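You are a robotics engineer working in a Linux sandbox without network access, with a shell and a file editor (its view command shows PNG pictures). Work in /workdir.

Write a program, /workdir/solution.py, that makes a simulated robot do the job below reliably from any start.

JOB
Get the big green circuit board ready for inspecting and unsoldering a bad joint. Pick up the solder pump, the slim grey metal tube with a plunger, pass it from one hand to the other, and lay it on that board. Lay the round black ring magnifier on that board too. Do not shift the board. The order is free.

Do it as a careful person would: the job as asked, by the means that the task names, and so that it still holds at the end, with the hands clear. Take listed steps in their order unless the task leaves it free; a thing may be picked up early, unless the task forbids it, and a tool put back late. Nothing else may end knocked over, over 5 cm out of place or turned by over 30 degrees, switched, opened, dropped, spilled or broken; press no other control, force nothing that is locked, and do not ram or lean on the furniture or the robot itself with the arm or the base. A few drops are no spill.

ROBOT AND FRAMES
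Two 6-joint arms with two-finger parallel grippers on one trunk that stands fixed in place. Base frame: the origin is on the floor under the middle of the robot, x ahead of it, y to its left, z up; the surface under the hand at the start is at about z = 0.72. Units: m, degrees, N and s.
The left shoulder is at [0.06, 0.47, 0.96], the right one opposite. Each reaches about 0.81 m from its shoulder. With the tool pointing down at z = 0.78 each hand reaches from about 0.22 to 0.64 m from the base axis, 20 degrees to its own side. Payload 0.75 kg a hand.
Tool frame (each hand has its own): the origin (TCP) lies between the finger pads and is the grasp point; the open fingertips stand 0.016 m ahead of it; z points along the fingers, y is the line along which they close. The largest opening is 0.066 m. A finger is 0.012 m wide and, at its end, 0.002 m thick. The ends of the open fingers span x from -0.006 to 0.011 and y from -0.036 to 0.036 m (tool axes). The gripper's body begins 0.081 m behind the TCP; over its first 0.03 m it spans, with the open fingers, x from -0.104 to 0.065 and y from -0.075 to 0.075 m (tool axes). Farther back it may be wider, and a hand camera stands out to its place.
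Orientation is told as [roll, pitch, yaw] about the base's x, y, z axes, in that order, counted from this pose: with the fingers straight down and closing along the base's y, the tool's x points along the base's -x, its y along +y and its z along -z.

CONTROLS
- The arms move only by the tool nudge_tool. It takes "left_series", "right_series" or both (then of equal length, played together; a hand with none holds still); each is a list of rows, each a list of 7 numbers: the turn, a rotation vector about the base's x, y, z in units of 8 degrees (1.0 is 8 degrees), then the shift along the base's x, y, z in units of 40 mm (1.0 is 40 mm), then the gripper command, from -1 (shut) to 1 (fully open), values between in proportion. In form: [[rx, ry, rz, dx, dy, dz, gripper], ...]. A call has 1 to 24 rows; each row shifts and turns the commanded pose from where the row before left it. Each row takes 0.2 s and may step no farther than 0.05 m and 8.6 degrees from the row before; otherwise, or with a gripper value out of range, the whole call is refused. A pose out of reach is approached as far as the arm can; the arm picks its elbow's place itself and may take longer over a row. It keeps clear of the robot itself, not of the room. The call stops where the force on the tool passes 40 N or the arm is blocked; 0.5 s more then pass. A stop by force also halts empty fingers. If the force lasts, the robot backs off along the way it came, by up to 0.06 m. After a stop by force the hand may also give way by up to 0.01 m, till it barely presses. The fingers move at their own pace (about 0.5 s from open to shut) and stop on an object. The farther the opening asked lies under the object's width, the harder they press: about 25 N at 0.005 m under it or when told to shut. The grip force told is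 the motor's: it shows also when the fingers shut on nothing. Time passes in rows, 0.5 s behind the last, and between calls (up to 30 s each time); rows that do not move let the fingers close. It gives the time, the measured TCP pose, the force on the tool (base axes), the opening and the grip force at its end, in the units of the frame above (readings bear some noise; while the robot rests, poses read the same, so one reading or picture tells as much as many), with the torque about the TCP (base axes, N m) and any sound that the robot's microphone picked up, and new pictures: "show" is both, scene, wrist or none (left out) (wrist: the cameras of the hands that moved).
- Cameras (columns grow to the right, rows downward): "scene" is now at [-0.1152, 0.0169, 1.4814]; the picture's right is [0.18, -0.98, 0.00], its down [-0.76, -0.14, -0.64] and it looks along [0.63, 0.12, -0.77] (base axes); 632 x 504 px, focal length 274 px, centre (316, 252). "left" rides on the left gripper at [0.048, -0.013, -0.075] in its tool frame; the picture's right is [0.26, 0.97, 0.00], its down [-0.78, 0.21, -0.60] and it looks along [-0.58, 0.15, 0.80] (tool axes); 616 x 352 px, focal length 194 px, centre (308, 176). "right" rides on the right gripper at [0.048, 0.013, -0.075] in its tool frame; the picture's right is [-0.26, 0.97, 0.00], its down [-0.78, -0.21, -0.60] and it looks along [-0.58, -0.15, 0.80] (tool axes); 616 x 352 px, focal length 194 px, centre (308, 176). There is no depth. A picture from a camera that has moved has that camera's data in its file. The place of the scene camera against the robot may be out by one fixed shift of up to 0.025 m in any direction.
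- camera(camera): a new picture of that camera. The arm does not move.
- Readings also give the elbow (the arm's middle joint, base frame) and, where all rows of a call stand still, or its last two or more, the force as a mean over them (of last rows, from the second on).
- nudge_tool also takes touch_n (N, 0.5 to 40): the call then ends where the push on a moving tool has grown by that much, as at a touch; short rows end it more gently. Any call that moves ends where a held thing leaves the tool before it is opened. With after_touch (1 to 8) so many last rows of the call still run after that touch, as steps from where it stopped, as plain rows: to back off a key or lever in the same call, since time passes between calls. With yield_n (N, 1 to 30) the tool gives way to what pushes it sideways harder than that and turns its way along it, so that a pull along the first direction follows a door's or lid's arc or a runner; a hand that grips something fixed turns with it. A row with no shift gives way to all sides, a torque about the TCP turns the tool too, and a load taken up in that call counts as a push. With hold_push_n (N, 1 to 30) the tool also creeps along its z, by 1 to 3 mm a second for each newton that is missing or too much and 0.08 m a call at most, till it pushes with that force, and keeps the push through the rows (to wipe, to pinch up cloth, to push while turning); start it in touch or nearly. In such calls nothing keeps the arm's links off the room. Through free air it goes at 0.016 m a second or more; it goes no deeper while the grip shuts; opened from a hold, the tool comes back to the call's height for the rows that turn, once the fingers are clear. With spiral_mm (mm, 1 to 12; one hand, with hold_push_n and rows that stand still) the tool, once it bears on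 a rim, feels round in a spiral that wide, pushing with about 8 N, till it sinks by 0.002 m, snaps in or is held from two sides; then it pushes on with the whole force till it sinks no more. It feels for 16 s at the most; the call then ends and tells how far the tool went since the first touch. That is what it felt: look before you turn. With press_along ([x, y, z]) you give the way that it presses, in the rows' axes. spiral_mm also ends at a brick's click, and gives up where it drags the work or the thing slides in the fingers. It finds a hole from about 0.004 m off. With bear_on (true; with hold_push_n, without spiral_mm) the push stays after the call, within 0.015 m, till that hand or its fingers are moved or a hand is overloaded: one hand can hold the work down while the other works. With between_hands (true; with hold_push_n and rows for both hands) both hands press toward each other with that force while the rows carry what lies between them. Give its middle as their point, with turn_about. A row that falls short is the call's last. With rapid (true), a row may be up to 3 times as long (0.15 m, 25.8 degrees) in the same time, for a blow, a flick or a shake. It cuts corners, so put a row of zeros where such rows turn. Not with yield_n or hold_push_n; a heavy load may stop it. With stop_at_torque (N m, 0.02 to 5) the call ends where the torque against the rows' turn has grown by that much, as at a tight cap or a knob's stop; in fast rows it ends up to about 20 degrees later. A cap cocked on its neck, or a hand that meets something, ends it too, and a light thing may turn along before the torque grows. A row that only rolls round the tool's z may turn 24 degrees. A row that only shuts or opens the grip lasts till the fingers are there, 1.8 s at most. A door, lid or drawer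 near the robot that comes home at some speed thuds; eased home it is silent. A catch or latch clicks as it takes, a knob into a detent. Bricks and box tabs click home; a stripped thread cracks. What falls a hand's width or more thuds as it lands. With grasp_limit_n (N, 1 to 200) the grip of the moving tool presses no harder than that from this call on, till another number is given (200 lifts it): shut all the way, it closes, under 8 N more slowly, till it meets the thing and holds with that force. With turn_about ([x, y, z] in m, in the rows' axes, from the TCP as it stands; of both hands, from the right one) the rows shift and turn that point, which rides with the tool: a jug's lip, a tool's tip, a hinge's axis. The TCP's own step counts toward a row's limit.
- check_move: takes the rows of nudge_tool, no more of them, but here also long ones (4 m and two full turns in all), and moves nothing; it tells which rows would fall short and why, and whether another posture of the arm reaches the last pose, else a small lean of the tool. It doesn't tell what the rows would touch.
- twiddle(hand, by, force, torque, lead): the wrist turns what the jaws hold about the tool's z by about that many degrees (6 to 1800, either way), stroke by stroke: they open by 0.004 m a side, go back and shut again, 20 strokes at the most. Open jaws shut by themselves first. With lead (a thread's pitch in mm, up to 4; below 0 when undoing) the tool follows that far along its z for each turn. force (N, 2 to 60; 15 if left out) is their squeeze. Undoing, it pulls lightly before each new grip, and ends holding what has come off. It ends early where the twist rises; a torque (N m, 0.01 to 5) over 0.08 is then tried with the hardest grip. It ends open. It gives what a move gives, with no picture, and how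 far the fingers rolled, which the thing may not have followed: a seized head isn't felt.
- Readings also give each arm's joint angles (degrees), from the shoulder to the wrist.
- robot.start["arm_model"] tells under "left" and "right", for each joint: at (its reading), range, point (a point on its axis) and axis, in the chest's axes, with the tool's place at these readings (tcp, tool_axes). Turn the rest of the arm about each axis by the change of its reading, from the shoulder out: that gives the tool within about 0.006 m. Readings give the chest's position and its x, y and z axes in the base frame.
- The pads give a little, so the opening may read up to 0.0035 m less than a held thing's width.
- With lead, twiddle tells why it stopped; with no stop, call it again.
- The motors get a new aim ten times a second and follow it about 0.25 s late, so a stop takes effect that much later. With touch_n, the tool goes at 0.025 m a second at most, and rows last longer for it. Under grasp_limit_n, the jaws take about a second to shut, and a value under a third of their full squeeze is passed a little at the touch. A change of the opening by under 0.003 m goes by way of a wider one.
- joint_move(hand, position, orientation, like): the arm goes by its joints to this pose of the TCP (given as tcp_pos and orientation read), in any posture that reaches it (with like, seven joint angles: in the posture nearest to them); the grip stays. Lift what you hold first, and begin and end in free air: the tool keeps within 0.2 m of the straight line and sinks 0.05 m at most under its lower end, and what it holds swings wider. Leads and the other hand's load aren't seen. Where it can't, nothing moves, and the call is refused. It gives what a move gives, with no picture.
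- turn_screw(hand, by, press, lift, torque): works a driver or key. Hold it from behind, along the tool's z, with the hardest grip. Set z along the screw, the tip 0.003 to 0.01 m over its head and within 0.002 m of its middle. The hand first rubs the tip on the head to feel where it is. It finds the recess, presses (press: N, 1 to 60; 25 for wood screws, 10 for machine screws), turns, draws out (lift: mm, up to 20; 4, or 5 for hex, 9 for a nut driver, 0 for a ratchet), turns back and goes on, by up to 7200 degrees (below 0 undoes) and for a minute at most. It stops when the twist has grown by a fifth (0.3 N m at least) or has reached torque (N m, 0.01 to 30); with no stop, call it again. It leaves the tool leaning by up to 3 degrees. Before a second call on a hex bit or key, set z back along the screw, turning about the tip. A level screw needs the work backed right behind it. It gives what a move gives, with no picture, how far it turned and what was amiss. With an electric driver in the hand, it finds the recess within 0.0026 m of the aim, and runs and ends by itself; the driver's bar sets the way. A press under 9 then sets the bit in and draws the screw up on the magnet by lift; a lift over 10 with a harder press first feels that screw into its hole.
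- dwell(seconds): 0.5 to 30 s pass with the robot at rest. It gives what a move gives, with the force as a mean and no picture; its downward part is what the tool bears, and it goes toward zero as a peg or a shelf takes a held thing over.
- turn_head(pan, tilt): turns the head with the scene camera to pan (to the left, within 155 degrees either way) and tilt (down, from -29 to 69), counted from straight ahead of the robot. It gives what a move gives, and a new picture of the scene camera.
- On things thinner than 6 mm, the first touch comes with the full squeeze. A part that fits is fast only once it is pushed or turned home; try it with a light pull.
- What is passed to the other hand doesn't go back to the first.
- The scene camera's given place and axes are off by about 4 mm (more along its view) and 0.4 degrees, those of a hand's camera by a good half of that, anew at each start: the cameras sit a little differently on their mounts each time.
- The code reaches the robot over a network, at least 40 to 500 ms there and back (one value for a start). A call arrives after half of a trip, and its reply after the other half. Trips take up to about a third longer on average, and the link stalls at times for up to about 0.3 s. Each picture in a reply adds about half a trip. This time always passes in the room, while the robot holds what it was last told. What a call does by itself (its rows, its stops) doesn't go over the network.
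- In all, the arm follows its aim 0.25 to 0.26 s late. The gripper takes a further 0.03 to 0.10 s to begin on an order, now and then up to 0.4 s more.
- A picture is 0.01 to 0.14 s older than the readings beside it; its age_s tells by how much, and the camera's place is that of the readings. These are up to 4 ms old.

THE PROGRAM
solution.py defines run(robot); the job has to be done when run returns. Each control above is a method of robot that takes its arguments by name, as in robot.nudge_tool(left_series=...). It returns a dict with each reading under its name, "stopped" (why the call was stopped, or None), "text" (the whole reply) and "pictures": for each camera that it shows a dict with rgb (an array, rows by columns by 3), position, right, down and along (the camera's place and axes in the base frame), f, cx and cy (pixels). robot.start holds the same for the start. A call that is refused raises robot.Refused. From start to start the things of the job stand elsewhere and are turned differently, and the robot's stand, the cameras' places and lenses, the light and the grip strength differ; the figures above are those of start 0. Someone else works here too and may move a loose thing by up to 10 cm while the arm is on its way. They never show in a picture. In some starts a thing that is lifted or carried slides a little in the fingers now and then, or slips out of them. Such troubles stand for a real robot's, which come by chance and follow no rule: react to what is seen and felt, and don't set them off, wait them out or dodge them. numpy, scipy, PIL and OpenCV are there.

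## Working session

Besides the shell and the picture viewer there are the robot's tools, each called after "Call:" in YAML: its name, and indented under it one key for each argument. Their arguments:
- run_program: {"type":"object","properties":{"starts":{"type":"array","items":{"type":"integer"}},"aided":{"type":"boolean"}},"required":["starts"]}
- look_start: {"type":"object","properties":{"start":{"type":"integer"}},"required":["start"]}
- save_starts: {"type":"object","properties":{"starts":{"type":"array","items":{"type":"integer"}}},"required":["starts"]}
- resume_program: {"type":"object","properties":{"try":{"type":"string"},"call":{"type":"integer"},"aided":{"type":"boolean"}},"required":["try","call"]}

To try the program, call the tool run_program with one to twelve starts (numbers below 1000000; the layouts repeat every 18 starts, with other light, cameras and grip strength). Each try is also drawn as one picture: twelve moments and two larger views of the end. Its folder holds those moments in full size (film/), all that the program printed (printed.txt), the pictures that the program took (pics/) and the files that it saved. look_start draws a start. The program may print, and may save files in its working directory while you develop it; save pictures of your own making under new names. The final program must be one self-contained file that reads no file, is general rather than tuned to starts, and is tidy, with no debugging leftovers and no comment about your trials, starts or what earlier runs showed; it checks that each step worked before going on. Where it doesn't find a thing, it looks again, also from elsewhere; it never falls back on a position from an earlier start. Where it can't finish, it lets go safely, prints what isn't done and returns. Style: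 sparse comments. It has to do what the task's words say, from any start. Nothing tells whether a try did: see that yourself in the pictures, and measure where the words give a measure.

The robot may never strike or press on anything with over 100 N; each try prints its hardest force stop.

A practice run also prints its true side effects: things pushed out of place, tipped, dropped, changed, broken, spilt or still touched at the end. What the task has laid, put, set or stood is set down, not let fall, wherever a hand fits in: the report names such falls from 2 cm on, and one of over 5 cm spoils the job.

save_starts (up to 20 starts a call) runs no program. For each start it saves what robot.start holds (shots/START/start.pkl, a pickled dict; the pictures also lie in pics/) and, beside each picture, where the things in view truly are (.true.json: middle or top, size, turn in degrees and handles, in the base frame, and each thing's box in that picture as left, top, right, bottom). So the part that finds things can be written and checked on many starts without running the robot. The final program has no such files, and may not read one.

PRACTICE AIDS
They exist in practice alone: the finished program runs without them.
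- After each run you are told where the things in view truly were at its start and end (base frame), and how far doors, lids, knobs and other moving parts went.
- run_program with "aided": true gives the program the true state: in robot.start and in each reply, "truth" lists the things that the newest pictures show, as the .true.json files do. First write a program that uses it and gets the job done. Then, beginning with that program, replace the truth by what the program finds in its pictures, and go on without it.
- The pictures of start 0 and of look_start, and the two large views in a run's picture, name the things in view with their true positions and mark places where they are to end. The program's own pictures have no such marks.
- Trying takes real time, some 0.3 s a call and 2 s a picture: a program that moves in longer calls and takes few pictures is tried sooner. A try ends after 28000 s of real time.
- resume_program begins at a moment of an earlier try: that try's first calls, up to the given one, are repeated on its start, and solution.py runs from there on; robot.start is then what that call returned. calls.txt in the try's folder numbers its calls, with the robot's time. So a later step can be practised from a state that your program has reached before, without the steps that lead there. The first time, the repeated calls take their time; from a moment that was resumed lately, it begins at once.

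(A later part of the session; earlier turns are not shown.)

View /workdir/dev/m.png

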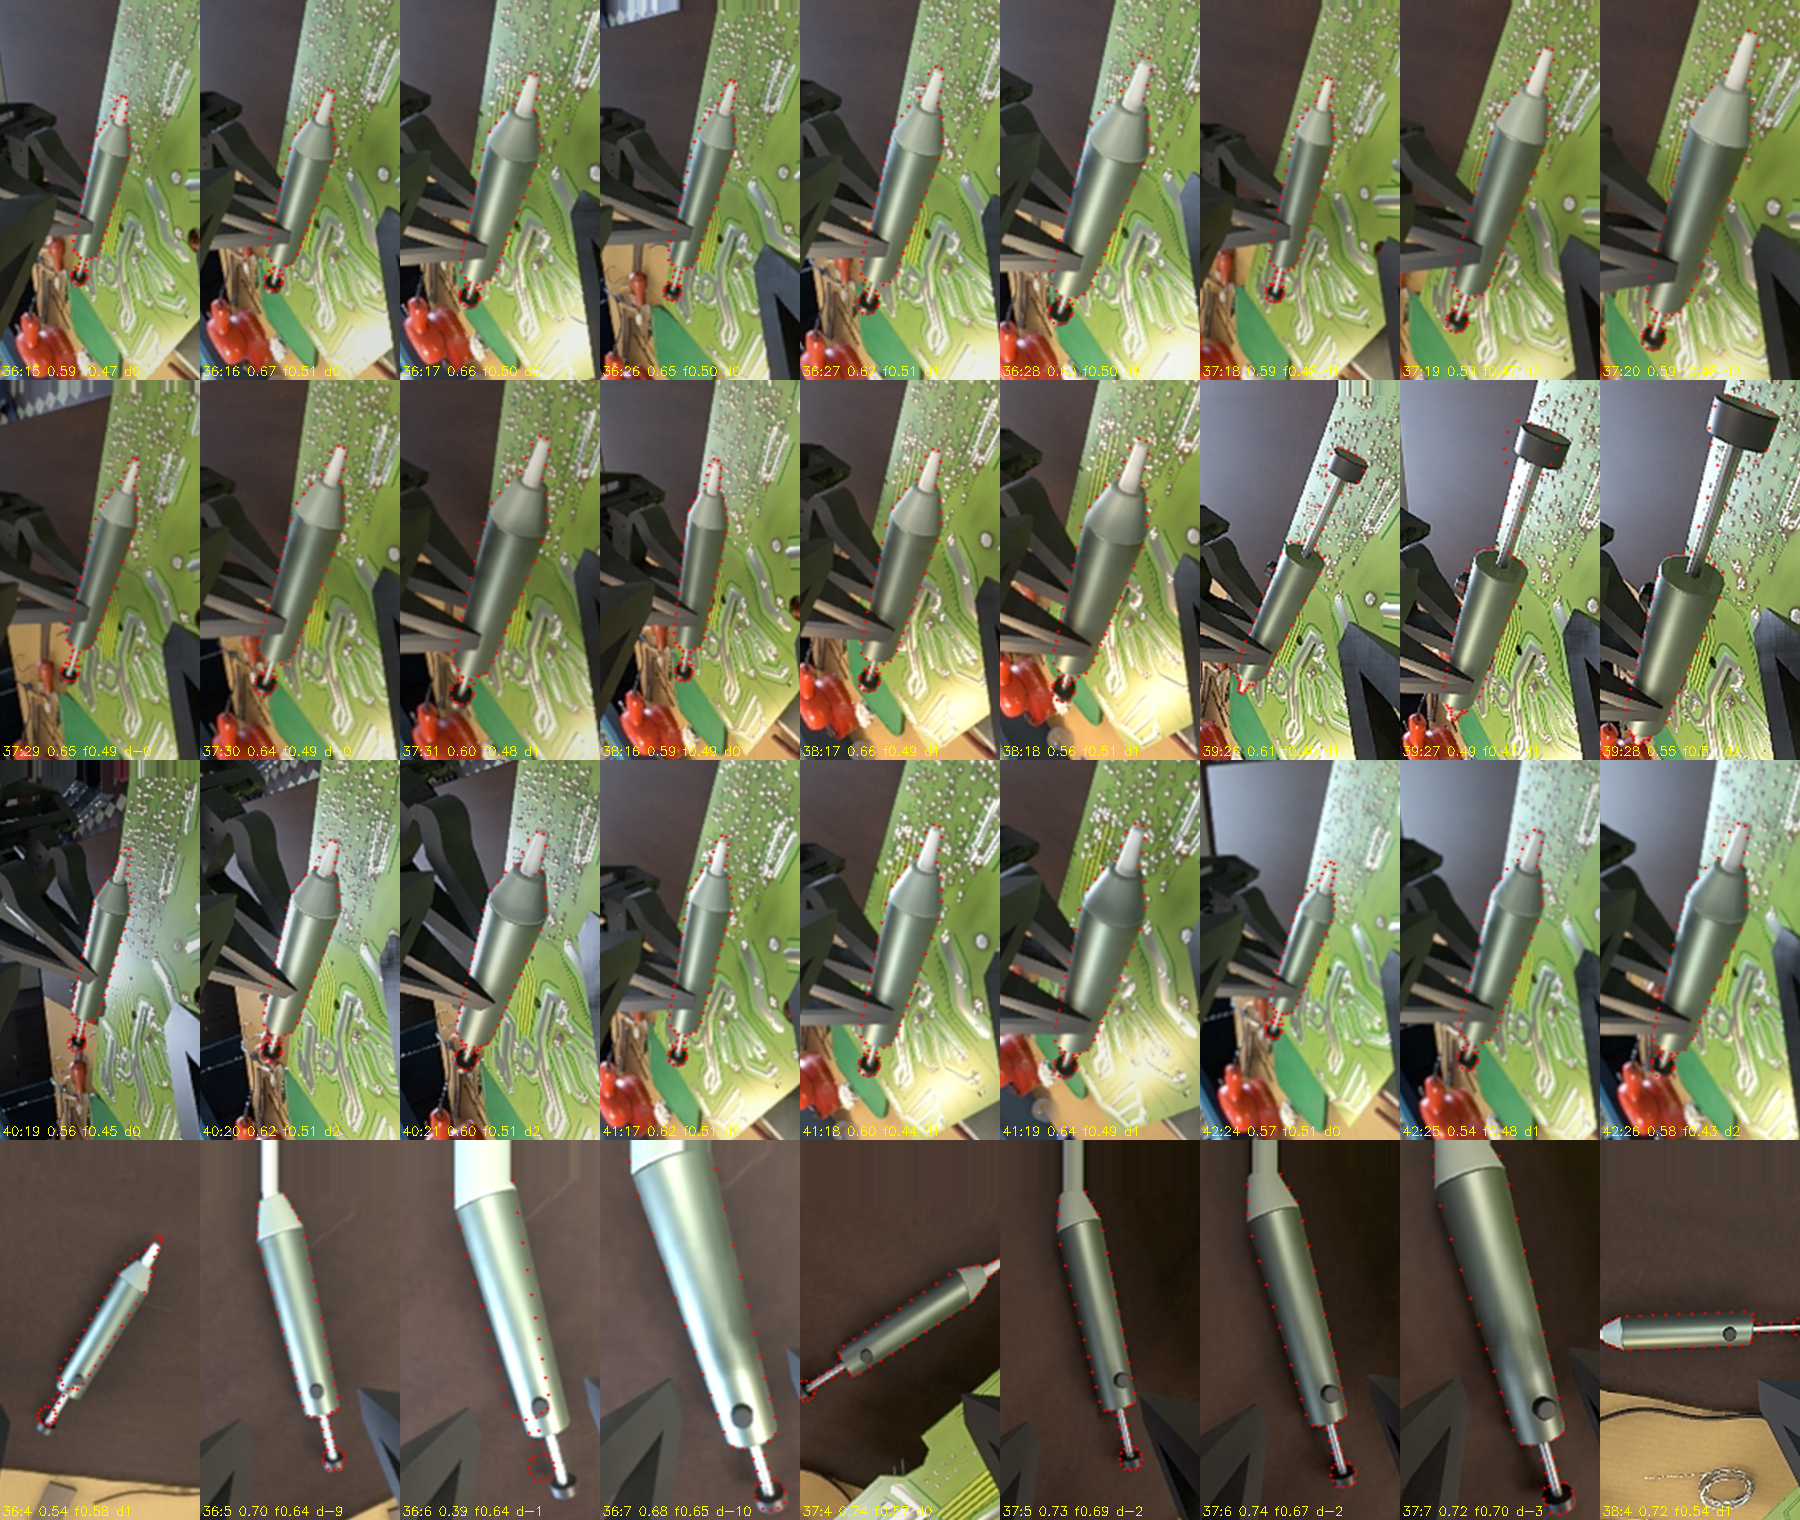

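```bash
cd /workdir; ls -la dev; wc -l dev/p_*.py dev/dbg.py
```

```text
total 19352
drwxr-xr-x 4 agent agent    4096 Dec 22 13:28 .
drwxr-xr-x 7 agent agent    4096 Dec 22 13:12 ..
-rw-r--r-- 1 agent agent    2557 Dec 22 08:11 bba.py
-rw-r--r-- 1 agent agent     827 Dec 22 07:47 boardsfm.py
-rw-r--r-- 1 agent agent    1435 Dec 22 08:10 bpics.py
-rw-r--r-- 1 agent agent    1877 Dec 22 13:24 bt.py
-rw-r--r-- 1 agent agent     820 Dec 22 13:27 bt2.py
-rwxr-xr-x 1 agent agent     339 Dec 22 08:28 build.sh
-rw-r--r-- 1 agent agent    1790 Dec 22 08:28 dbg.py
-rw-r--r-- 1 agent agent    1866 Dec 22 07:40 explib.py
-rw-r--r-- 1 agent agent    1007 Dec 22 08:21 fr.py
-rw-r--r-- 1 agent agent    1194 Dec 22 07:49 kin.py
-rw-r--r-- 1 agent agent    1815 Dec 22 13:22 lagdata.py
-rw-r--r-- 1 agent agent    1201 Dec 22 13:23 lagfit.py
-rw-r--r-- 1 agent agent    3028 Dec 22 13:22 lib.py
-rw-r--r-- 1 agent agent 3517165 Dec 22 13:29 m.png
-rw-r--r-- 1 agent agent 3657758 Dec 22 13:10 m0.png
-rw-r--r-- 1 agent agent 2691727 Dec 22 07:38 m1.png
-rw-r--r-- 1 agent agent 2734474 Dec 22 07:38 m2.png
-rw-r--r-- 1 agent agent     641 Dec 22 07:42 mont.py
-rw-r--r-- 1 agent agent 4569965 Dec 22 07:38 o.png
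drwxr-xr-x 2 agent agent    4096 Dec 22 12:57 old
-rw-r--r-- 1 agent agent    1786 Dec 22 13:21 ortho.py
-rw-r--r-- 1 agent agent   14220 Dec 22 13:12 p_job.py
-rw-r--r-- 1 agent agent   11061 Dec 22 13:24 p_motion.py
-rw-r--r-- 1 agent agent    8021 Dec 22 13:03 p_plan.py
-rw-r--r-- 1 agent agent    8991 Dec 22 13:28 p_things.py
-rw-r--r-- 1 agent agent   10421 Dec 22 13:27 p_view.py
-rw-r--r-- 1 agent agent    1458 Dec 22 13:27 pdata.py
-rw-r--r-- 1 agent agent    1752 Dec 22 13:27 pt.py
-rw-r--r-- 1 agent agent     499 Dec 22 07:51 rec.py
-rw-r--r-- 1 agent agent     764 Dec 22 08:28 show.py
-rw-r--r-- 1 agent agent    1014 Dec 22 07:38 summ.py
-rw-r--r-- 1 agent agent    1798 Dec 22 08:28 t.py
-rw-r--r-- 1 agent agent     946 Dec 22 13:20 tt.py
-rw-r--r-- 1 agent agent     842 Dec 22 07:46 u.py
drwxr-xr-x 2 agent agent    4096 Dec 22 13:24 v1
-rw-r--r-- 1 agent agent 2450861 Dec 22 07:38 w.png
-rw-r--r-- 1 agent agent    1128 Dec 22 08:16 x_collect.py
-rw-r--r-- 1 agent agent     664 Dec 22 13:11 zoom.py
  293 dev/p_job.py
  265 dev/p_motion.py
  171 dev/p_plan.py
  172 dev/p_things.py
  201 dev/p_view.py
   29 dev/dbg.py
 1131 total
```

```bash
cd /workdir/dev; cat p_motion.py
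```

```text
"""Lays the solder pump, passed from hand to hand, and the ring magnifier on the green circuit board.

Things are found by fitting their outlines to the pictures. All places are reckoned against the board:
whenever a hand's camera sees it, the error of that arm's readings is estimated anew.
"""
from itertools import product
from typing import NamedTuple

import cv2
import numpy as np
from scipy.spatial.transform import Rotation as Rot

TABLE = 0.72
UP = np.array([0.0, 0.0, 1.0])
TOOL_DOWN = np.diag([-1.0, 1.0, -1.0])
OPEN = 0.066
RELEASE = 0.014
TIP = 0.016
GAP = 0.003
STANDOFFS = (0.085, 0.04, 0.014)
PAD = np.array([0.002, 0.0, 0.0])
SIDES = {"left": 1, "right": -1}


class Trouble(Exception):
    """A step did not work out."""


class Pose(NamedTuple):
    pos: np.ndarray
    rot: np.ndarray = np.eye(3)

    def __matmul__(self, other):
        return Pose(self.carry(other.pos), self.rot @ other.rot)

    def inverse(self):
        return Pose(-self.pos @ self.rot, self.rot.T)

    def carry(self, points):
        return self.pos + np.asarray(points) @ self.rot.T

    def local(self, points):
        return (points - self.pos) @ self.rot

    def moved(self, by):
        return Pose(self.pos + by, self.rot)

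    def backed(self, distance):
        return self.moved(-distance * self.rot[:, 2])

    def raised(self, height):
        return self.moved(max(height - self.pos[2], 0) * UP)


def unit(v):
    return v / np.linalg.norm(v, axis=-1, keepdims=True)


def turn(axes, degrees):
    return Rot.from_euler(axes, degrees, degrees=True).as_matrix()


def spin(start, goal):
    return Rot.from_matrix(goal @ start.T).as_rotvec()


def circle(degrees):
    angles = np.radians(degrees)
    return np.stack([np.cos(angles), np.sin(angles), 0 * angles], -1)


def azimuth(v):
    return np.degrees(np.arctan2(v[1], v[0]))


def tool(yaw, pitch=0.0, roll=0.0):
    """Fingers down, pitched to point along yaw, then rolled about that heading."""
    return turn("ZXY", [yaw, roll, -pitch]) @ TOOL_DOWN


def lattice(low, high, gap=0.008):
    axes = [np.linspace(a, b, int(np.ceil((b - a) / gap)) + 1) for a, b in zip(low, high)]
    return np.stack(np.meshgrid(*axes, indexing="ij"), -1).reshape(-1, len(axes))


def finger(opening, side):
    """Points on one finger, in the tool frame."""
    points = []
    for back in np.arange(0, 0.097, 0.008):
        half = 0.006 + 0.37 * min(back, 0.066) if back < 0.08 else 0.021
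        thick = min(0.002 + 0.42 * back, 0.029)
        section = lattice([-half, 0.08 * back], [half, thick], 0.012)
        points.append(np.c_[section[:, 0], side * (section[:, 1] + opening / 2), np.full(len(section), TIP - back)])
    return np.vstack(points) + PAD


def hand(opening):
    housing = [lattice(low, high, 0.016) for low, high in (
        ([-0.024, -0.075, -0.11], [0.024, 0.075, -0.081]),
        ([0.02, -0.026, -0.088], [0.065, 0.026, -0.066]),
        ([-0.104, -0.024, -0.135], [-0.03, 0.024, -0.095]),
        ([-0.03, -0.03, -0.22], [0.03, 0.03, -0.11]))]
    return np.vstack([finger(opening, 1), finger(opening, -1), *housing])


class Arm:
    UPPER, OFFSET, FORE, HAND = 0.3058, 11.22, 0.3, 0.2
    LOW = np.array([-170, -95, 30, -150, 12, -166])
    HIGH = np.array([170, 64, 170, 150, 120, 166])

    def __init__(self, side, start):
        self.side = side
        self.shoulder = np.add(start["arm_model"][side]["point"][1], start["chest position"])
        self.read(start)
        self.aim = self.reading
        self.opening = OPEN
        self.thing = self.hold = None
        self.bias, self.skew = np.zeros(3), np.eye(3)
        self.spread = np.diag([0.015, 0.015, 0.005, 0.04, 0.04, 0.04])
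        self.gauged = self.reading

    def read(self, reply):
        self.reading = Pose(np.array(reply[self.side + "_tcp_pos"]),
                            turn("xyz", reply[self.side + "_orientation"]) @ TOOL_DOWN)
        self.width = reply[self.side + "_gripper_width"]

    @property
    def place(self):
        """Where the tool is, as far as the error of its readings is known."""
        return Pose(self.reading.pos + self.bias, self.skew @ self.reading.rot)

    def told(self, place):
        """What the readings show when the tool is at that place."""
        return Pose(place.pos - self.bias, self.skew.T @ place.rot)

    def doubt(self, point):
        """The ways in which the hand may misplace a point; they grow as it leaves the posture last gauged."""
        change = min(1, np.linalg.norm(self.reading.pos - self.gauged.pos) / 0.3
                     + np.linalg.norm(spin(self.gauged.rot, self.reading.rot)))
        drift = np.repeat([0.0012 + 0.004 * change, 0.008 + 0.035 * change], 3)
        return levered(np.vstack([self.spread, np.diag(drift)]), point - self.place.pos)

    def gauge(self, seen, true, doubt):
        """Corrects the readings by a landmark that was seen in one pose and lies in another."""
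        place = true @ seen.inverse() @ self.place
        self.bias, self.skew = place.pos - self.reading.pos, place.rot @ self.reading.rot.T
        self.spread, self.gauged = levered(doubt, place.pos - true.pos), self.reading

    def bulk(self):
        """Points on the hand and on what it holds, in the tool frame."""
        if self.thing:
            return np.vstack([hand(self.thing.WIDTH + RELEASE), self.hold.carry(self.thing.BULK)])
        return hand(self.opening)

    def joints(self, pose):
        d = pose.backed(self.HAND).pos - self.shoulder
        cos = (d @ d - self.UPPER**2 - self.FORE**2) / (2 * self.UPPER * self.FORE)
        bend = np.arccos(np.clip(cos, -1, 1))
        lean = np.arctan2(np.hypot(d[0], d[1]), d[2]) - np.arctan2(
            self.FORE * np.sin(bend), self.UPPER + self.FORE * np.cos(bend))
        swing = np.arctan2(d[1], d[0])
        cz, sz, cy, sy = np.cos(swing), np.sin(swing), np.cos(lean + bend), np.sin(lean + bend)
        m = np.array([[cz * cy, sz * cy, -sy], [-sz, cz, 0], [cz * sy, sz * sy, cy]]) @ pose.rot
        q = [swing, lean, bend, np.arctan2(m[1, 2], m[0, 2]), np.arccos(np.clip(m[2, 2], -1, 1)),
             np.arctan2(m[2, 1], -m[2, 0])]
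        return np.degrees(q) + [0, -self.OFFSET, self.OFFSET, 0, 0, 0]

    def slack(self, pose):
        """Degrees left to the nearest joint limit; below zero the pose is out of reach."""
        q = self.joints(pose)
        return min((q - self.LOW).min(), (self.HIGH - q).min())

    def strain(self, *places):
        """A cost that grows towards the limits of the arm."""
        slack = min(self.slack(self.told(place)) for place in places)
        return np.inf if slack < 2 else 2 * max(0, 1 - slack / 16)**2

    def pose(self, q):
        upper = turn("ZY", [q[0], q[1] + self.OFFSET])
        fore = turn("ZY", [q[0], q[1] + q[2]])
        rot = fore @ turn("ZYZ", q[3:])
        return Pose(self.shoulder + (self.UPPER * upper + self.FORE * fore + self.HAND * rot)[:, 2], rot)

    def between(self, start, goal, shares):
        """Straight where the arm can follow; wide turns go the way that the joints allow."""
        shift, swing = goal.pos - start.pos, spin(start.rot, goal.rot)
        q0, q1 = self.joints(start), self.joints(goal)
        if np.abs(q1 - q0)[3:].max() < 50 and np.linalg.norm(swing) < 0.8 or np.linalg.norm(swing) < 0.15:
            return [Pose(start.pos + t * shift, Rot.from_rotvec(t * swing).as_matrix() @ start.rot) for t in shares]
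        swung = [self.pose(q0 + t * (q1 - q0)) for t in shares]
        straight = [Pose(start.pos + t * shift, pose.rot) for t, pose in zip(shares, swung)]
        return straight if min(map(self.slack, straight)) > -5 else swung

    def path(self, start, goal, step):
        """Rows from start to goal, easing in and out."""
        count = 1
        while count < 120:
            t = np.arange(1, count + 1) / count
            poses = self.between(start, goal, t if count < 4 else t - 0.1 * np.sin(2 * np.pi * t))
            worst = max(max(np.linalg.norm(b.pos - a.pos) / step, np.linalg.norm(spin(a.rot, b.rot)) / 0.145)
                        for a, b in zip([start] + poses, poses))
            if worst <= 1:
                return poses
            count = max(count + 1, int(count * worst))
        raise Trouble("no smooth way leads there")


class Body:
    """Moves the arms and keeps track of what they are told and what they report."""

    def __init__(self, robot):
        self.robot = robot
        self.arms = [Arm(side, robot.start) for side in SIDES]

    def play(self, paths, show=None):
        """Runs a list of poses for each arm; returns the last reply, or raises where the arms were stopped."""
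        length = max(map(len, paths.values()))
        for first in range(0, length, 24):
            call, before = {}, {arm: arm.aim for arm in paths}
            for arm, path in paths.items():
                rows = call[arm.side + "_series"] = []
                for k in range(first, min(first + 24, length)):
                    pose = path[min(k, len(path) - 1)]
                    row = [*np.degrees(spin(arm.aim.rot, pose.rot)) / 8, *(pose.pos - arm.aim.pos) / 0.04,
                           2 * arm.opening / OPEN - 1]
                    rows.append([float(x) for x in row])
                    arm.aim = pose
            if show and first + 24 >= length:
                call["show"] = show
            try:
                reply = self.robot.nudge_tool(**call)
            except self.robot.Refused as refusal:
                for arm in paths:
                    arm.aim = before[arm]
                raise Trouble(refusal)
            for arm in self.arms:
                arm.read(reply)
            short = [key for key in reply if "out of reach" in key]
            if reply["stopped"] or short:
                for arm in paths:
                    arm.aim = arm.reading
                raise Trouble(reply["stopped"] or short[0])
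        return reply

    def move(self, arm, *places, step=0.03, show=None):
        poses = [arm.aim]
        for place in places:
            poses += arm.path(poses[-1], arm.told(place), step)
        return self.play({arm: poses[1:] + poses[-1:] * bool(show)}, show)

    def close_in(self, arm, place, step=0.012, show=None):
        """Moves by what the readings still lack, so that the lag of the soft joints drops out."""
        goal = arm.told(place)
        aim = Pose(arm.aim.pos + goal.pos - arm.reading.pos, goal.rot @ arm.reading.rot.T @ arm.aim.rot)
        return self.play({arm: arm.path(arm.aim, aim, step) + [aim] * bool(show)}, show)

    def rise(self, arm, by, step=0.015, show=None):
        """Leaves a low place. The shoulder's friction is taken up first, or the fingers would swing back."""
        q = arm.joints(arm.aim)
        lead = arm.pose(q - [0, 2, 0, 0, 0, 0]) @ arm.pose(q).inverse() @ arm.aim
        return self.play({arm: [lead] + arm.path(lead, lead.moved(by), step)}, show)

    def jaws(self, arm, opening, show=None):
        arm.opening = min(opening, OPEN)
        return self.play({arm: [arm.aim] * 2}, show)
```

```bash
cd /workdir/dev; cat p_view.py p_things.py
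```

```text
class View:
    """A picture with its camera, and a mask of what the own fingers and other covers (tool frame) leave free."""

    def __init__(self, picture, arm=None, *covers):
        axes = Rot.from_matrix(np.array([picture[key] for key in ("right", "down", "along")]).T).as_matrix()
        self.arm = arm
        self.mount = Pose(np.array(picture["position"], float), axes)
        if arm:
            self.mount = arm.reading.inverse() @ self.mount
        self.aim()
        self.focal = picture["f"]
        self.centre = np.array([picture["cx"], picture["cy"]]) - 0.5
        rgb = cv2.GaussianBlur(picture["rgb"].astype(np.float32), (0, 0), 0.7)
        red, green, blue = np.moveaxis(rgb, -1, 0)
        free = np.ones(red.shape, np.float32)
        if arm:
            for cover in (finger(arm.width, 1), finger(arm.width, -1), *covers):
                points = arm.place.carry(cover)
                points = points[self.camera.local(points)[:, 2] > 0.005]
                cv2.fillConvexPoly(free, cv2.convexHull(self.project(points).astype(np.int32)), 0)
            free = cv2.erode(free, np.ones((7, 7)))
        self.image = np.dstack([(red + green + blue) / 3, green - red, green - blue, free])

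    def aim(self):
        self.camera = self.arm.place @ self.mount if self.arm else self.mount

    def project(self, points):
        local = self.camera.local(points)
        return local[..., :2] / np.maximum(local[..., 2:], 1e-3) * self.focal + self.centre

    def sample(self, pixels):
        """Brightness, green less red, green less blue and visibility at these pixels."""
        flat = np.clip(pixels, -9, 9999).astype(np.float32).reshape(-1, 2)
        padded = np.pad(flat, ((0, -len(flat) % 1024), (0, 0))).reshape(-1, 1024, 2)
        values = cv2.remap(self.image, padded, None, cv2.INTER_LINEAR)
        return values.reshape(-1, 4)[:len(flat)].reshape(*pixels.shape[:-1], 4)

    def colours(self, points, pos, rot):
        return self.sample(self.project(pos[:, None] + points @ rot.transpose(0, 2, 1)))

    def outline(self, shape, pos, rot):
        """Pixels on the outline of a shape in many poses, their outward normals and weights."""
        points, tangents, weights = shape.contour(np.einsum("ni,nij->nj", self.camera.pos - pos, rot))
        points = pos[:, None] + points @ rot.transpose(0, 2, 1)
        pixels = self.project(points)
        along = self.project(points + 1e-4 * tangents @ rot.transpose(0, 2, 1)) - pixels
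        along /= np.linalg.norm(along, axis=-1, keepdims=True) + 1e-12
        return pixels, along[..., ::-1] * [-1, 1], weights

    def edge(self, shape, pixels, normals, gap):
        inner, outer = self.sample(pixels - gap * normals), self.sample(pixels + gap * normals)
        return shape.contrast(inner, outer), np.minimum(inner[..., 3], outer[..., 3]) > 0.99

    def likeness(self, shape, pos, rot):
        light, green, yellow, seen = np.moveaxis(self.colours(shape.FACE, pos, rot), -1, 0)
        share = ((shape.tinted(light, green, yellow) * seen).sum(-1) + 0.5) / (seen.sum(-1) + 0.5)
        return np.minimum(share / shape.PLAIN, 1)

    def score(self, shape, pos, rot, gap=1.5):
        """How well each pose agrees with the picture, from 0 to 1, and how much of it is in view."""
        pixels, normals, weights = self.outline(shape, pos, rot)
        contrast, seen = self.edge(shape, pixels, normals, gap)
        agree = contrast**2 / (contrast**2 + 1)
        total = weights.sum(-1)
        visible = (weights * seen).sum(-1)
        value = ((weights * seen * agree).sum(-1) + 0.04 * total) / (visible + 0.12 * total)
        return value * self.likeness(shape, pos, rot), visible / total

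    def unrest(self, shape, pos, rot):
        """The share of the ground round each pose that is patterned rather than plain."""
        here = self.colours(shape.HALO, pos, rot)
        beside = np.roll(here, 1, 1)
        step = np.abs(here - beside)[..., :3].sum(-1) / (0.15 * (here + beside)[..., 0] + 4)
        seen = np.minimum(here[..., 3], beside[..., 3]) > 0.99
        return ((seen * step**2 / (step**2 + 1)).sum(-1) + 1) / (seen.sum(-1) + 2)

    def scan(self, shape, places, spacing, count):
        """The best poses for a shape that lies at one of these places, well apart from each other."""
        places = places[self.sample(self.project(places))[:, 3] > 0.5]
        if not len(places):
            return []
        distance = np.median(np.linalg.norm(places - self.camera.pos, axis=1))
        gap = np.clip(0.7 * spacing * self.focal / distance, 1.2, 5)
        rated = [np.zeros((0, 5))]
        for yaw in shape.YAWS:
            rot = np.tile(turn("z", yaw), (len(places), 1, 1))
            fair = np.flatnonzero(self.likeness(shape, places, rot) > 0.75)
            for first in range(0, len(fair), 2000):
                part = fair[first:first + 2000]
                score, seen = self.score(shape, places[part], rot[part], gap)
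                score -= 0.7 * self.unrest(shape, places[part], rot[part]) + (seen < 0.35)
                rated.append(np.c_[score, places[part], np.full(len(part), yaw)])
        rated, best = np.vstack(rated), []
        while len(best) < count and len(rated):
            top = rated[rated[:, 0].argmax()]
            best.append(Pose(top[1:4], turn("z", top[4])))
            rated = rated[np.linalg.norm(rated[:, 1:4] - top[1:4], axis=1) > 0.04]
        return best


class Fit:
    """The pose of a shape in a view, sought around a guess.

    Each row of doubt is one way in which a pose may be off: a shift and a turn, one sigma long.
    """
    EDGE_BIAS = 0.6

    def __init__(self, view, shape, guess, doubt):
        self.view, self.shape, self.guess = view, shape, guess
        _, sizes, axes = np.linalg.svd(doubt, full_matrices=False)
        self.prior = (sizes[:, None] * axes)[sizes > 1e-6]
        z = self.search()
        for reach in (4, 3, 2, 2):
            z, variance = self.refine(z, reach)
        pos, rot = self.poses(z[None])
        self.pose = Pose(pos[0], rot[0])
        self.doubt = np.linalg.cholesky(variance).T @ self.prior
        self.surprise = np.linalg.norm(z)
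        (self.score,), (self.seen,) = view.score(shape, pos, rot)

    def poses(self, z):
        change = z @ self.prior
        return self.guess.pos + change[:, :3], Rot.from_rotvec(change[:, 3:]).as_matrix() @ self.guess.rot

    def search(self):
        """Differential evolution, from blurred to sharp edges."""
        random = np.random.default_rng(0)
        size = len(self.prior)

        def rate(z, gap):
            return self.view.score(self.shape, *self.poses(z), gap)[0] - 0.006 * (z**2).sum(1)

        z = random.standard_normal((2500, size)) * random.uniform(0.5, 1.5, (2500, 1))
        value = rate(z, 5)
        for gap, spread in zip(np.geomspace(5, 1.5, 14), np.geomspace(0.5, 0.05, 14)):
            best = z[np.argsort(-value)[:40]]
            parent, a, b = (best[random.integers(40, size=400)] for _ in range(3))
            jitter = spread * random.random((400, 1)) * random.standard_normal((400, size))
            z = np.vstack([best, parent + 0.6 * random.random((400, 1)) * (a - b) + jitter])
            value = rate(z, gap)
        return z[value.argmax()]

    def refine(self, z, reach):
        """Pulls the outline to the nearest edges by robust least squares; all may lie a little outside or inside."""
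        size = len(z)
        pixels, normals, weights = self.view.outline(self.shape, *self.poses(z + 0.01 * np.eye(size + 1, size, -1)))
        slopes = ((pixels[1:] - pixels[0]) * normals[0]).sum(-1).T / 0.01
        slopes = np.c_[slopes, np.full(len(slopes), self.EDGE_BIAS)]
        steps = np.arange(-reach - 1, reach + 1.1, 0.25)
        contrast, seen = self.view.edge(self.shape, pixels[0] + steps[:, None, None] * normals[0], normals[0], 1)
        rows = np.arange(contrast.shape[1])
        peak = (contrast * np.exp(-0.5 * (steps[:, None] / reach)**2)).argmax(0)
        for _ in range(4):
            near = np.clip(peak + np.array([[0], [-1], [1]]), 0, len(steps) - 1)
            peak = near[contrast[near, rows].argmax(0), rows]
        height, offset = contrast[peak, rows], steps[peak]
        trust = weights[0] * seen.all(0) * (np.abs(offset) <= reach) * height**2 / (height**2 + 1)
        change = np.zeros(size + 1)
        for _ in range(6):
            weight = trust / (1 + ((offset - slopes @ change) / (0.35 * reach))**2)**2
            variance = np.linalg.inv(slopes.T @ (slopes * weight[:, None]) + np.eye(size + 1))
            change = variance @ (slopes.T @ (weight * offset) - np.r_[z, 0])
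        return z + change[:size], variance[:size, :size]


def ways(shifts, degrees, axes=np.eye(3)):
    """Rows of doubt: shifts along and turns about the axes."""
    rows = np.diag(np.r_[shifts, np.radians(degrees)]) @ np.kron(np.eye(2), axes.T)
    return rows[rows.any(axis=1)]


def levered(doubt, lever):
    """The same doubt for a shape that lies at lever from the centre of the turns."""
    return np.c_[doubt[:, :3] + np.cross(doubt[:, 3:], lever), doubt[:, 3:]]


def strokes(chains, gap=0.007):
    """Evenly spread points and tangents along chains of corners (mm) that keep the shape on their left."""
    points, tangents = [], []
    for chain in chains:
        corners = np.pad(chain, ((0, 0), (0, 1))) / 1000
        for a, b in zip(corners, corners[1:]):
            count = max(1, round(np.linalg.norm(b - a) / gap))
            points += [a + (b - a) * (k + 0.5) / count for k in range(count)]
            tangents += [unit(b - a)] * count
    return np.array(points), np.array(tangents)


def patch(radius, *middle):
    """The corners, clockwise, of a round patch or of a track with round ends along these middle points."""
    middle = np.array(middle, float)
    steps = np.diff(middle, axis=0) if len(middle) > 1 else np.array([[1.0, 0]])
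    headings = np.unwrap([azimuth(step) for step in steps], period=360)
    corners = []
    for points, angles in ((middle, headings), (middle[::-1], headings[::-1] + 180)):
        corners += [point + radius * circle((a + b) / 2 + 90)[:2] / np.cos(np.radians(a - b) / 2)
                    for point, a, b in zip(points[:-1], np.r_[angles[0], angles], angles)]
        corners += list(points[-1] + radius * circle(angles[-1] + np.array([90, 45, 0, -45]))[:, :2])
    return np.array(corners + corners[:1])


class Board:
    """Origin in the middle of the top face, x along the long side, away from the cut corner."""
    NAME = "circuit board"
    HEIGHT, SLOPE = 0.081, (1.0, 2.5)
    YAWS = np.arange(0, 360, 6)
    RIM = strokes([[(166.9, 86.3), (-31.5, 87.5), (-32.4, 71.9), (-41.5, 66), (-51.2, 71.8), (-54.8, 88.6),
                    (-152.9, 88.4), (-173.4, 71.9), (-168.6, -81.9), (26.4, -90.8), (29.9, -80.9), (38.6, -76.9),
                    (49.4, -79.2), (58.6, -89.6), (175.6, -89.5), (166.9, 86.3)]])
    # The hole, the broad solder tracks and the big joints.
    MARKS = strokes([
        patch(8.3, (-43.8, 51.5)),
        patch(3.4, (-141.5, 43), (-126, 52), (-89, 51.5), (-69, 26.5)),
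        patch(3.3, (-142.5, 26), (-127, 39), (-99, 39), (-95, 25.5)),
        patch(4, (-25, 49.5), (-23, 31)), patch(4.5, (-31, 17), (-39, 8), (-44, -6)),
        patch(3.8, (-3, 1), (-1, -13), (45, -13), (58, -7)), patch(3.5, (62, -46), (61, -75)),
        *(patch(4, joint) for joint in ((-140, 76.5), (-123, 77), (-83.5, 78), (-62, 78), (-157.5, 26.5), (-66, 14),
                                        (-64, 65.5), (-21, 72), (-53, -26), (-59, -34), (16, -23)))])
    POINTS, TANGENTS = map(np.vstack, zip(RIM, MARKS))
    FINENESS = np.repeat([1, 2], [len(RIM[0]), len(MARKS[0])])
    FACE, PLAIN = lattice([-0.15, -0.065, 0], [0.15, 0.065, 0], 0.05), 0.55
    HALO = circle(np.arange(0, 360, 30)) * [0.24, 0.14, 0]
    BORNE = np.array([[-0.135, -0.035, 0], [-0.135, 0.01, 0], [-0.13, 0.045, 0], [-0.09, -0.025, 0], [-0.085, 0.04, 0],
                      [-0.04, 0, 0], [0, 0.035, 0]])

    @classmethod
    def contour(cls, eye):
        """What lies far off or is seen at a flat angle counts for less."""
        sharpness = 0.3 * eye[:, 2:] / ((eye[:, None] - cls.POINTS)**2).sum(-1)
        return cls.POINTS, cls.TANGENTS, np.clip(sharpness, 0.01, 1)**cls.FINENESS

    @staticmethod
    def contrast(inner, outer):
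        change = inner - outer
        return np.maximum(change[..., 1] + 0.6 * change[..., 2], 0) / (0.06 * (inner + outer)[..., 0] + 6)

    @staticmethod
    def tinted(light, green, yellow):
        return (green > -0.02 * light) & (yellow > 0.1 * light)


class Pump:
    """Origin on the axis of the barrel, x towards the plunger. The button stands at x = 0.039."""
    NAME = "solder pump"
    HEIGHT, WIDTH, OPENING, LIFT, GRIPS = 0.01, 0.02, 0.036, 0.0005, (0.015, 0.024)
    MIDDLE, SPOT = np.array([0.012, 0, 0]), np.array([-0.048, 0.027, 0])
    YAWS, SPACING = np.arange(0, 360, 15), 0.007
    # Points on the flanks: x, radius, flare, weight. Points on the rims: x, radius, way out, angle, weight.
    FLANKS = np.array([
        [(a + (b - a) * t) / 1000, (r + (s - r) * t) / 1000, (s - r) / (b - a), weight]
        for a, b, r, s, count, weight in ((-53.5, -42, 2.2, 3.5, 3, 0.8), (-41.5, -29, 5.3, 10, 3, 1),
                                          (-29, 53.5, 10, 10, 10, 1), (56, 85, 2.5, 2.5, 4, 0.5),
                                          (85.5, 93, 6.5, 6.5, 2, 0.7))
        for t in (np.arange(count) + 0.5) / count])
    RIMS = np.array([
        [x / 1000, radius / 1000, way, np.radians(side * angle), weight]
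        for x, radius, way, angles, weight in ((-53.5, 2.2, -1, (25,), 1), (53.5, 10, 1, (30, 55), 1),
                                               (85.5, 6.5, -1, (50,), 0.7), (93, 6.5, 1, (15, 50), 0.7))
        for angle in angles for side in (1, -1)])
    WEIGHTS = np.r_[FLANKS[:, 3], FLANKS[:, 3], RIMS[:, 4]]
    KNOB = np.r_[FLANKS[:, 0], FLANKS[:, 0], RIMS[:, 0]] > 0.085
    BULK = np.vstack([np.roll(r * circle(np.arange(0, 360, 15)), 1, 1) + [x, 0, 0] for x, r in (
        (-0.0535, 0.003), (-0.04, 0.006), *((x, 0.01) for x in np.linspace(-0.029, 0.0535, 6)), (0.07, 0.003),
        (0.093, 0.0065))] + [0.0033 * circle(np.arange(0, 360, 90)) + [0.039, 0, 0.014]])
    FACE, PLAIN = lattice([-0.036, 0, 0], [0.045, 0, 0], 0.012), 0.85
    HALO = circle(np.arange(0, 360, 12)) * [0.085, 0.035, 0] + [0.012, 0, -0.01]

    @classmethod
    def contour(cls, eye):
        axis, eye = np.array([1.0, 0, 0]), eye[:, None]
        away = np.linalg.norm(eye[..., 1:], axis=-1, keepdims=True) + 1e-9
        facing = eye * [0, 1, 1] / away
        beside = np.cross(axis, facing)
        x, radius, flare, _ = cls.FLANKS.T[..., None]
        cos = np.clip((radius + flare * (eye[..., :1] - x)) / away, -0.95, 0.95)
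        points, tangents = [], []
        for side in (1, -1):
            out = cos * facing + side * np.sqrt(1 - cos**2) * beside
            points.append(x * axis + radius * out)
            tangents.append(side * (axis + flare * out))
        x, radius, way, angle, _ = cls.RIMS.T[..., None]
        toward = np.sign(way * (x - eye[..., :1])) * facing
        points.append(x * axis + radius * (np.cos(angle) * toward + np.sin(angle) * beside))
        tangents.append(way * (np.sin(angle) * toward - np.cos(angle) * beside))
        points, shown = np.hstack(points), True
        for end in (-0.029, 0.0535):
            share = (end - points[..., :1]) / (eye - points)[..., :1]
            across = np.linalg.norm((points + share * (eye - points))[..., 1:], axis=-1)
            shown &= (across > 0.0102) | (share[..., 0] < 0.001) | (share[..., 0] > 1) | (np.abs(points[..., 0] - 0.012) < 0.042)
        return points, np.hstack(tangents), cls.WEIGHTS * shown

    @classmethod
    def contrast(cls, inner, outer):
        """The metal is greyer than what is behind it, or lighter; the knob is darker."""
        def colour(sample):
            return np.abs(sample[..., 1:3]).sum(-1) / (sample[..., 0] + 15)

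        lighter = (inner - outer)[..., 0] / ((inner + outer)[..., 0] + 60)
        greyer = colour(outer) - colour(inner)
        hue = np.abs(inner[..., 1:3] / (inner[..., :1] + 15) - outer[..., 1:3] / (outer[..., :1] + 15)).sum(-1)
        metal = 7 * np.maximum(lighter, -0.6 * lighter) + 4 * hue + 4 * np.minimum(greyer, 0) * 2
        return np.maximum(np.where(cls.KNOB, -12 * lighter, metal), 0)

    @staticmethod
    def tinted(light, green, yellow):
        return (light > 45) & (green > -0.09 * light) & (green < 0.33 * light) & (np.abs(yellow) < 0.38 * light)

    @staticmethod
    def heading(view, pose):
        return azimuth(pose.rot[:, 0])

    @staticmethod
    def grips():
        """Ways to take it, as cost, point and tool turn. They leave the nozzle's end to the other hand."""
        for flip, along, pitch, roll in product((0, 180), (0.024, 0.017), range(-30, 31, 6), range(-24, 25, 6)):
            cost = flip / 400 + 60 * (0.024 - along) + (pitch / 26)**2 + (roll / 20)**2
            yield cost, np.array([along, 0, 0]), tool(flip, pitch, roll)

    @staticmethod
    def pitch(hold):
        """The pitch of the tool at which it lies level."""
        return np.degrees(np.arctan(-hold.rot[2, 0] / hold.rot[0, 0]))


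class Ring:
    """Origin in the middle of the ring, z up, x between the two lugs."""
    NAME = "ring magnifier"
    HEIGHT, WIDTH, OPENING, LIFT, GRIPS = 0.008, 0.05, OPEN, 0.002, (0.042, 0.061)
    MIDDLE, SPOT = np.zeros(3), np.array([-0.127, -0.012, 0])
    YAWS, SPACING = [0], 0.004
    LUGS = np.array([-58, 58])
    RIM = circle(np.arange(0, 360, 15))
    BULK = np.vstack([0.025 * RIM - 0.008 * UP, 0.0235 * RIM + 0.008 * UP])
    FACE, PLAIN = 0.02 * RIM[::3] + 0.008 * UP, 0.85
    HALO = 0.045 * RIM - 0.008 * UP

    @classmethod
    def contour(cls, eye):
        onward = np.cross(UP, cls.RIM)
        points = np.vstack([cls.BULK, 0.0172 * cls.RIM + 0.008 * UP])
        near = eye @ cls.RIM.T > 0.025
        weights = np.hstack([near, np.where(near, 0.4, 1), np.full(near.shape, 0.7)])
        return points, np.vstack([onward, onward, -onward]), weights

    @staticmethod
    def contrast(inner, outer):
        change = np.abs(inner - outer)
        return (change[..., 0] + 2 * change[..., 1] + 0.5 * change[..., 2]) / (0.07 * (inner + outer)[..., 0] + 5)

    @staticmethod
    def tinted(light, green, yellow):
        return (np.abs(green) < 0.12 * light + 4) & (np.abs(yellow) < 0.25 * light + 5) & (light < 200)

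    @classmethod
    def heading(cls, view, pose):
        """The direction in which a pair of lugs stands out most from the ground."""
        angles = np.arange(0, 360, 3)
        spokes = circle(angles[:, None, None] + cls.LUGS[:, None] + [0, -14, 14])
        colour = view.sample(view.project(pose.pos + 0.0288 * spokes - 0.001 * UP))
        lug = cls.contrast(colour[:, :, :1], colour[:, :, 1:]).min(-1) * colour[..., 3].min(-1)
        return angles[np.sqrt(lug).sum(-1).argmax()]

    @classmethod
    def grips(cls):
        for yaw, pitch in product(range(0, 360, 8), range(6, 25, 3)):
            from_lug = np.abs((yaw - cls.LUGS) % 180 - 90).min()
            yield ((pitch - 18) / 14)**2 + max(0, 1 - from_lug / 34)**2 * 5, np.zeros(3), tool(yaw, pitch)

    @staticmethod
    def pitch(hold):
        return np.degrees(np.arctan(hold.rot[0, 2] / hold.rot[2, 2]))
```

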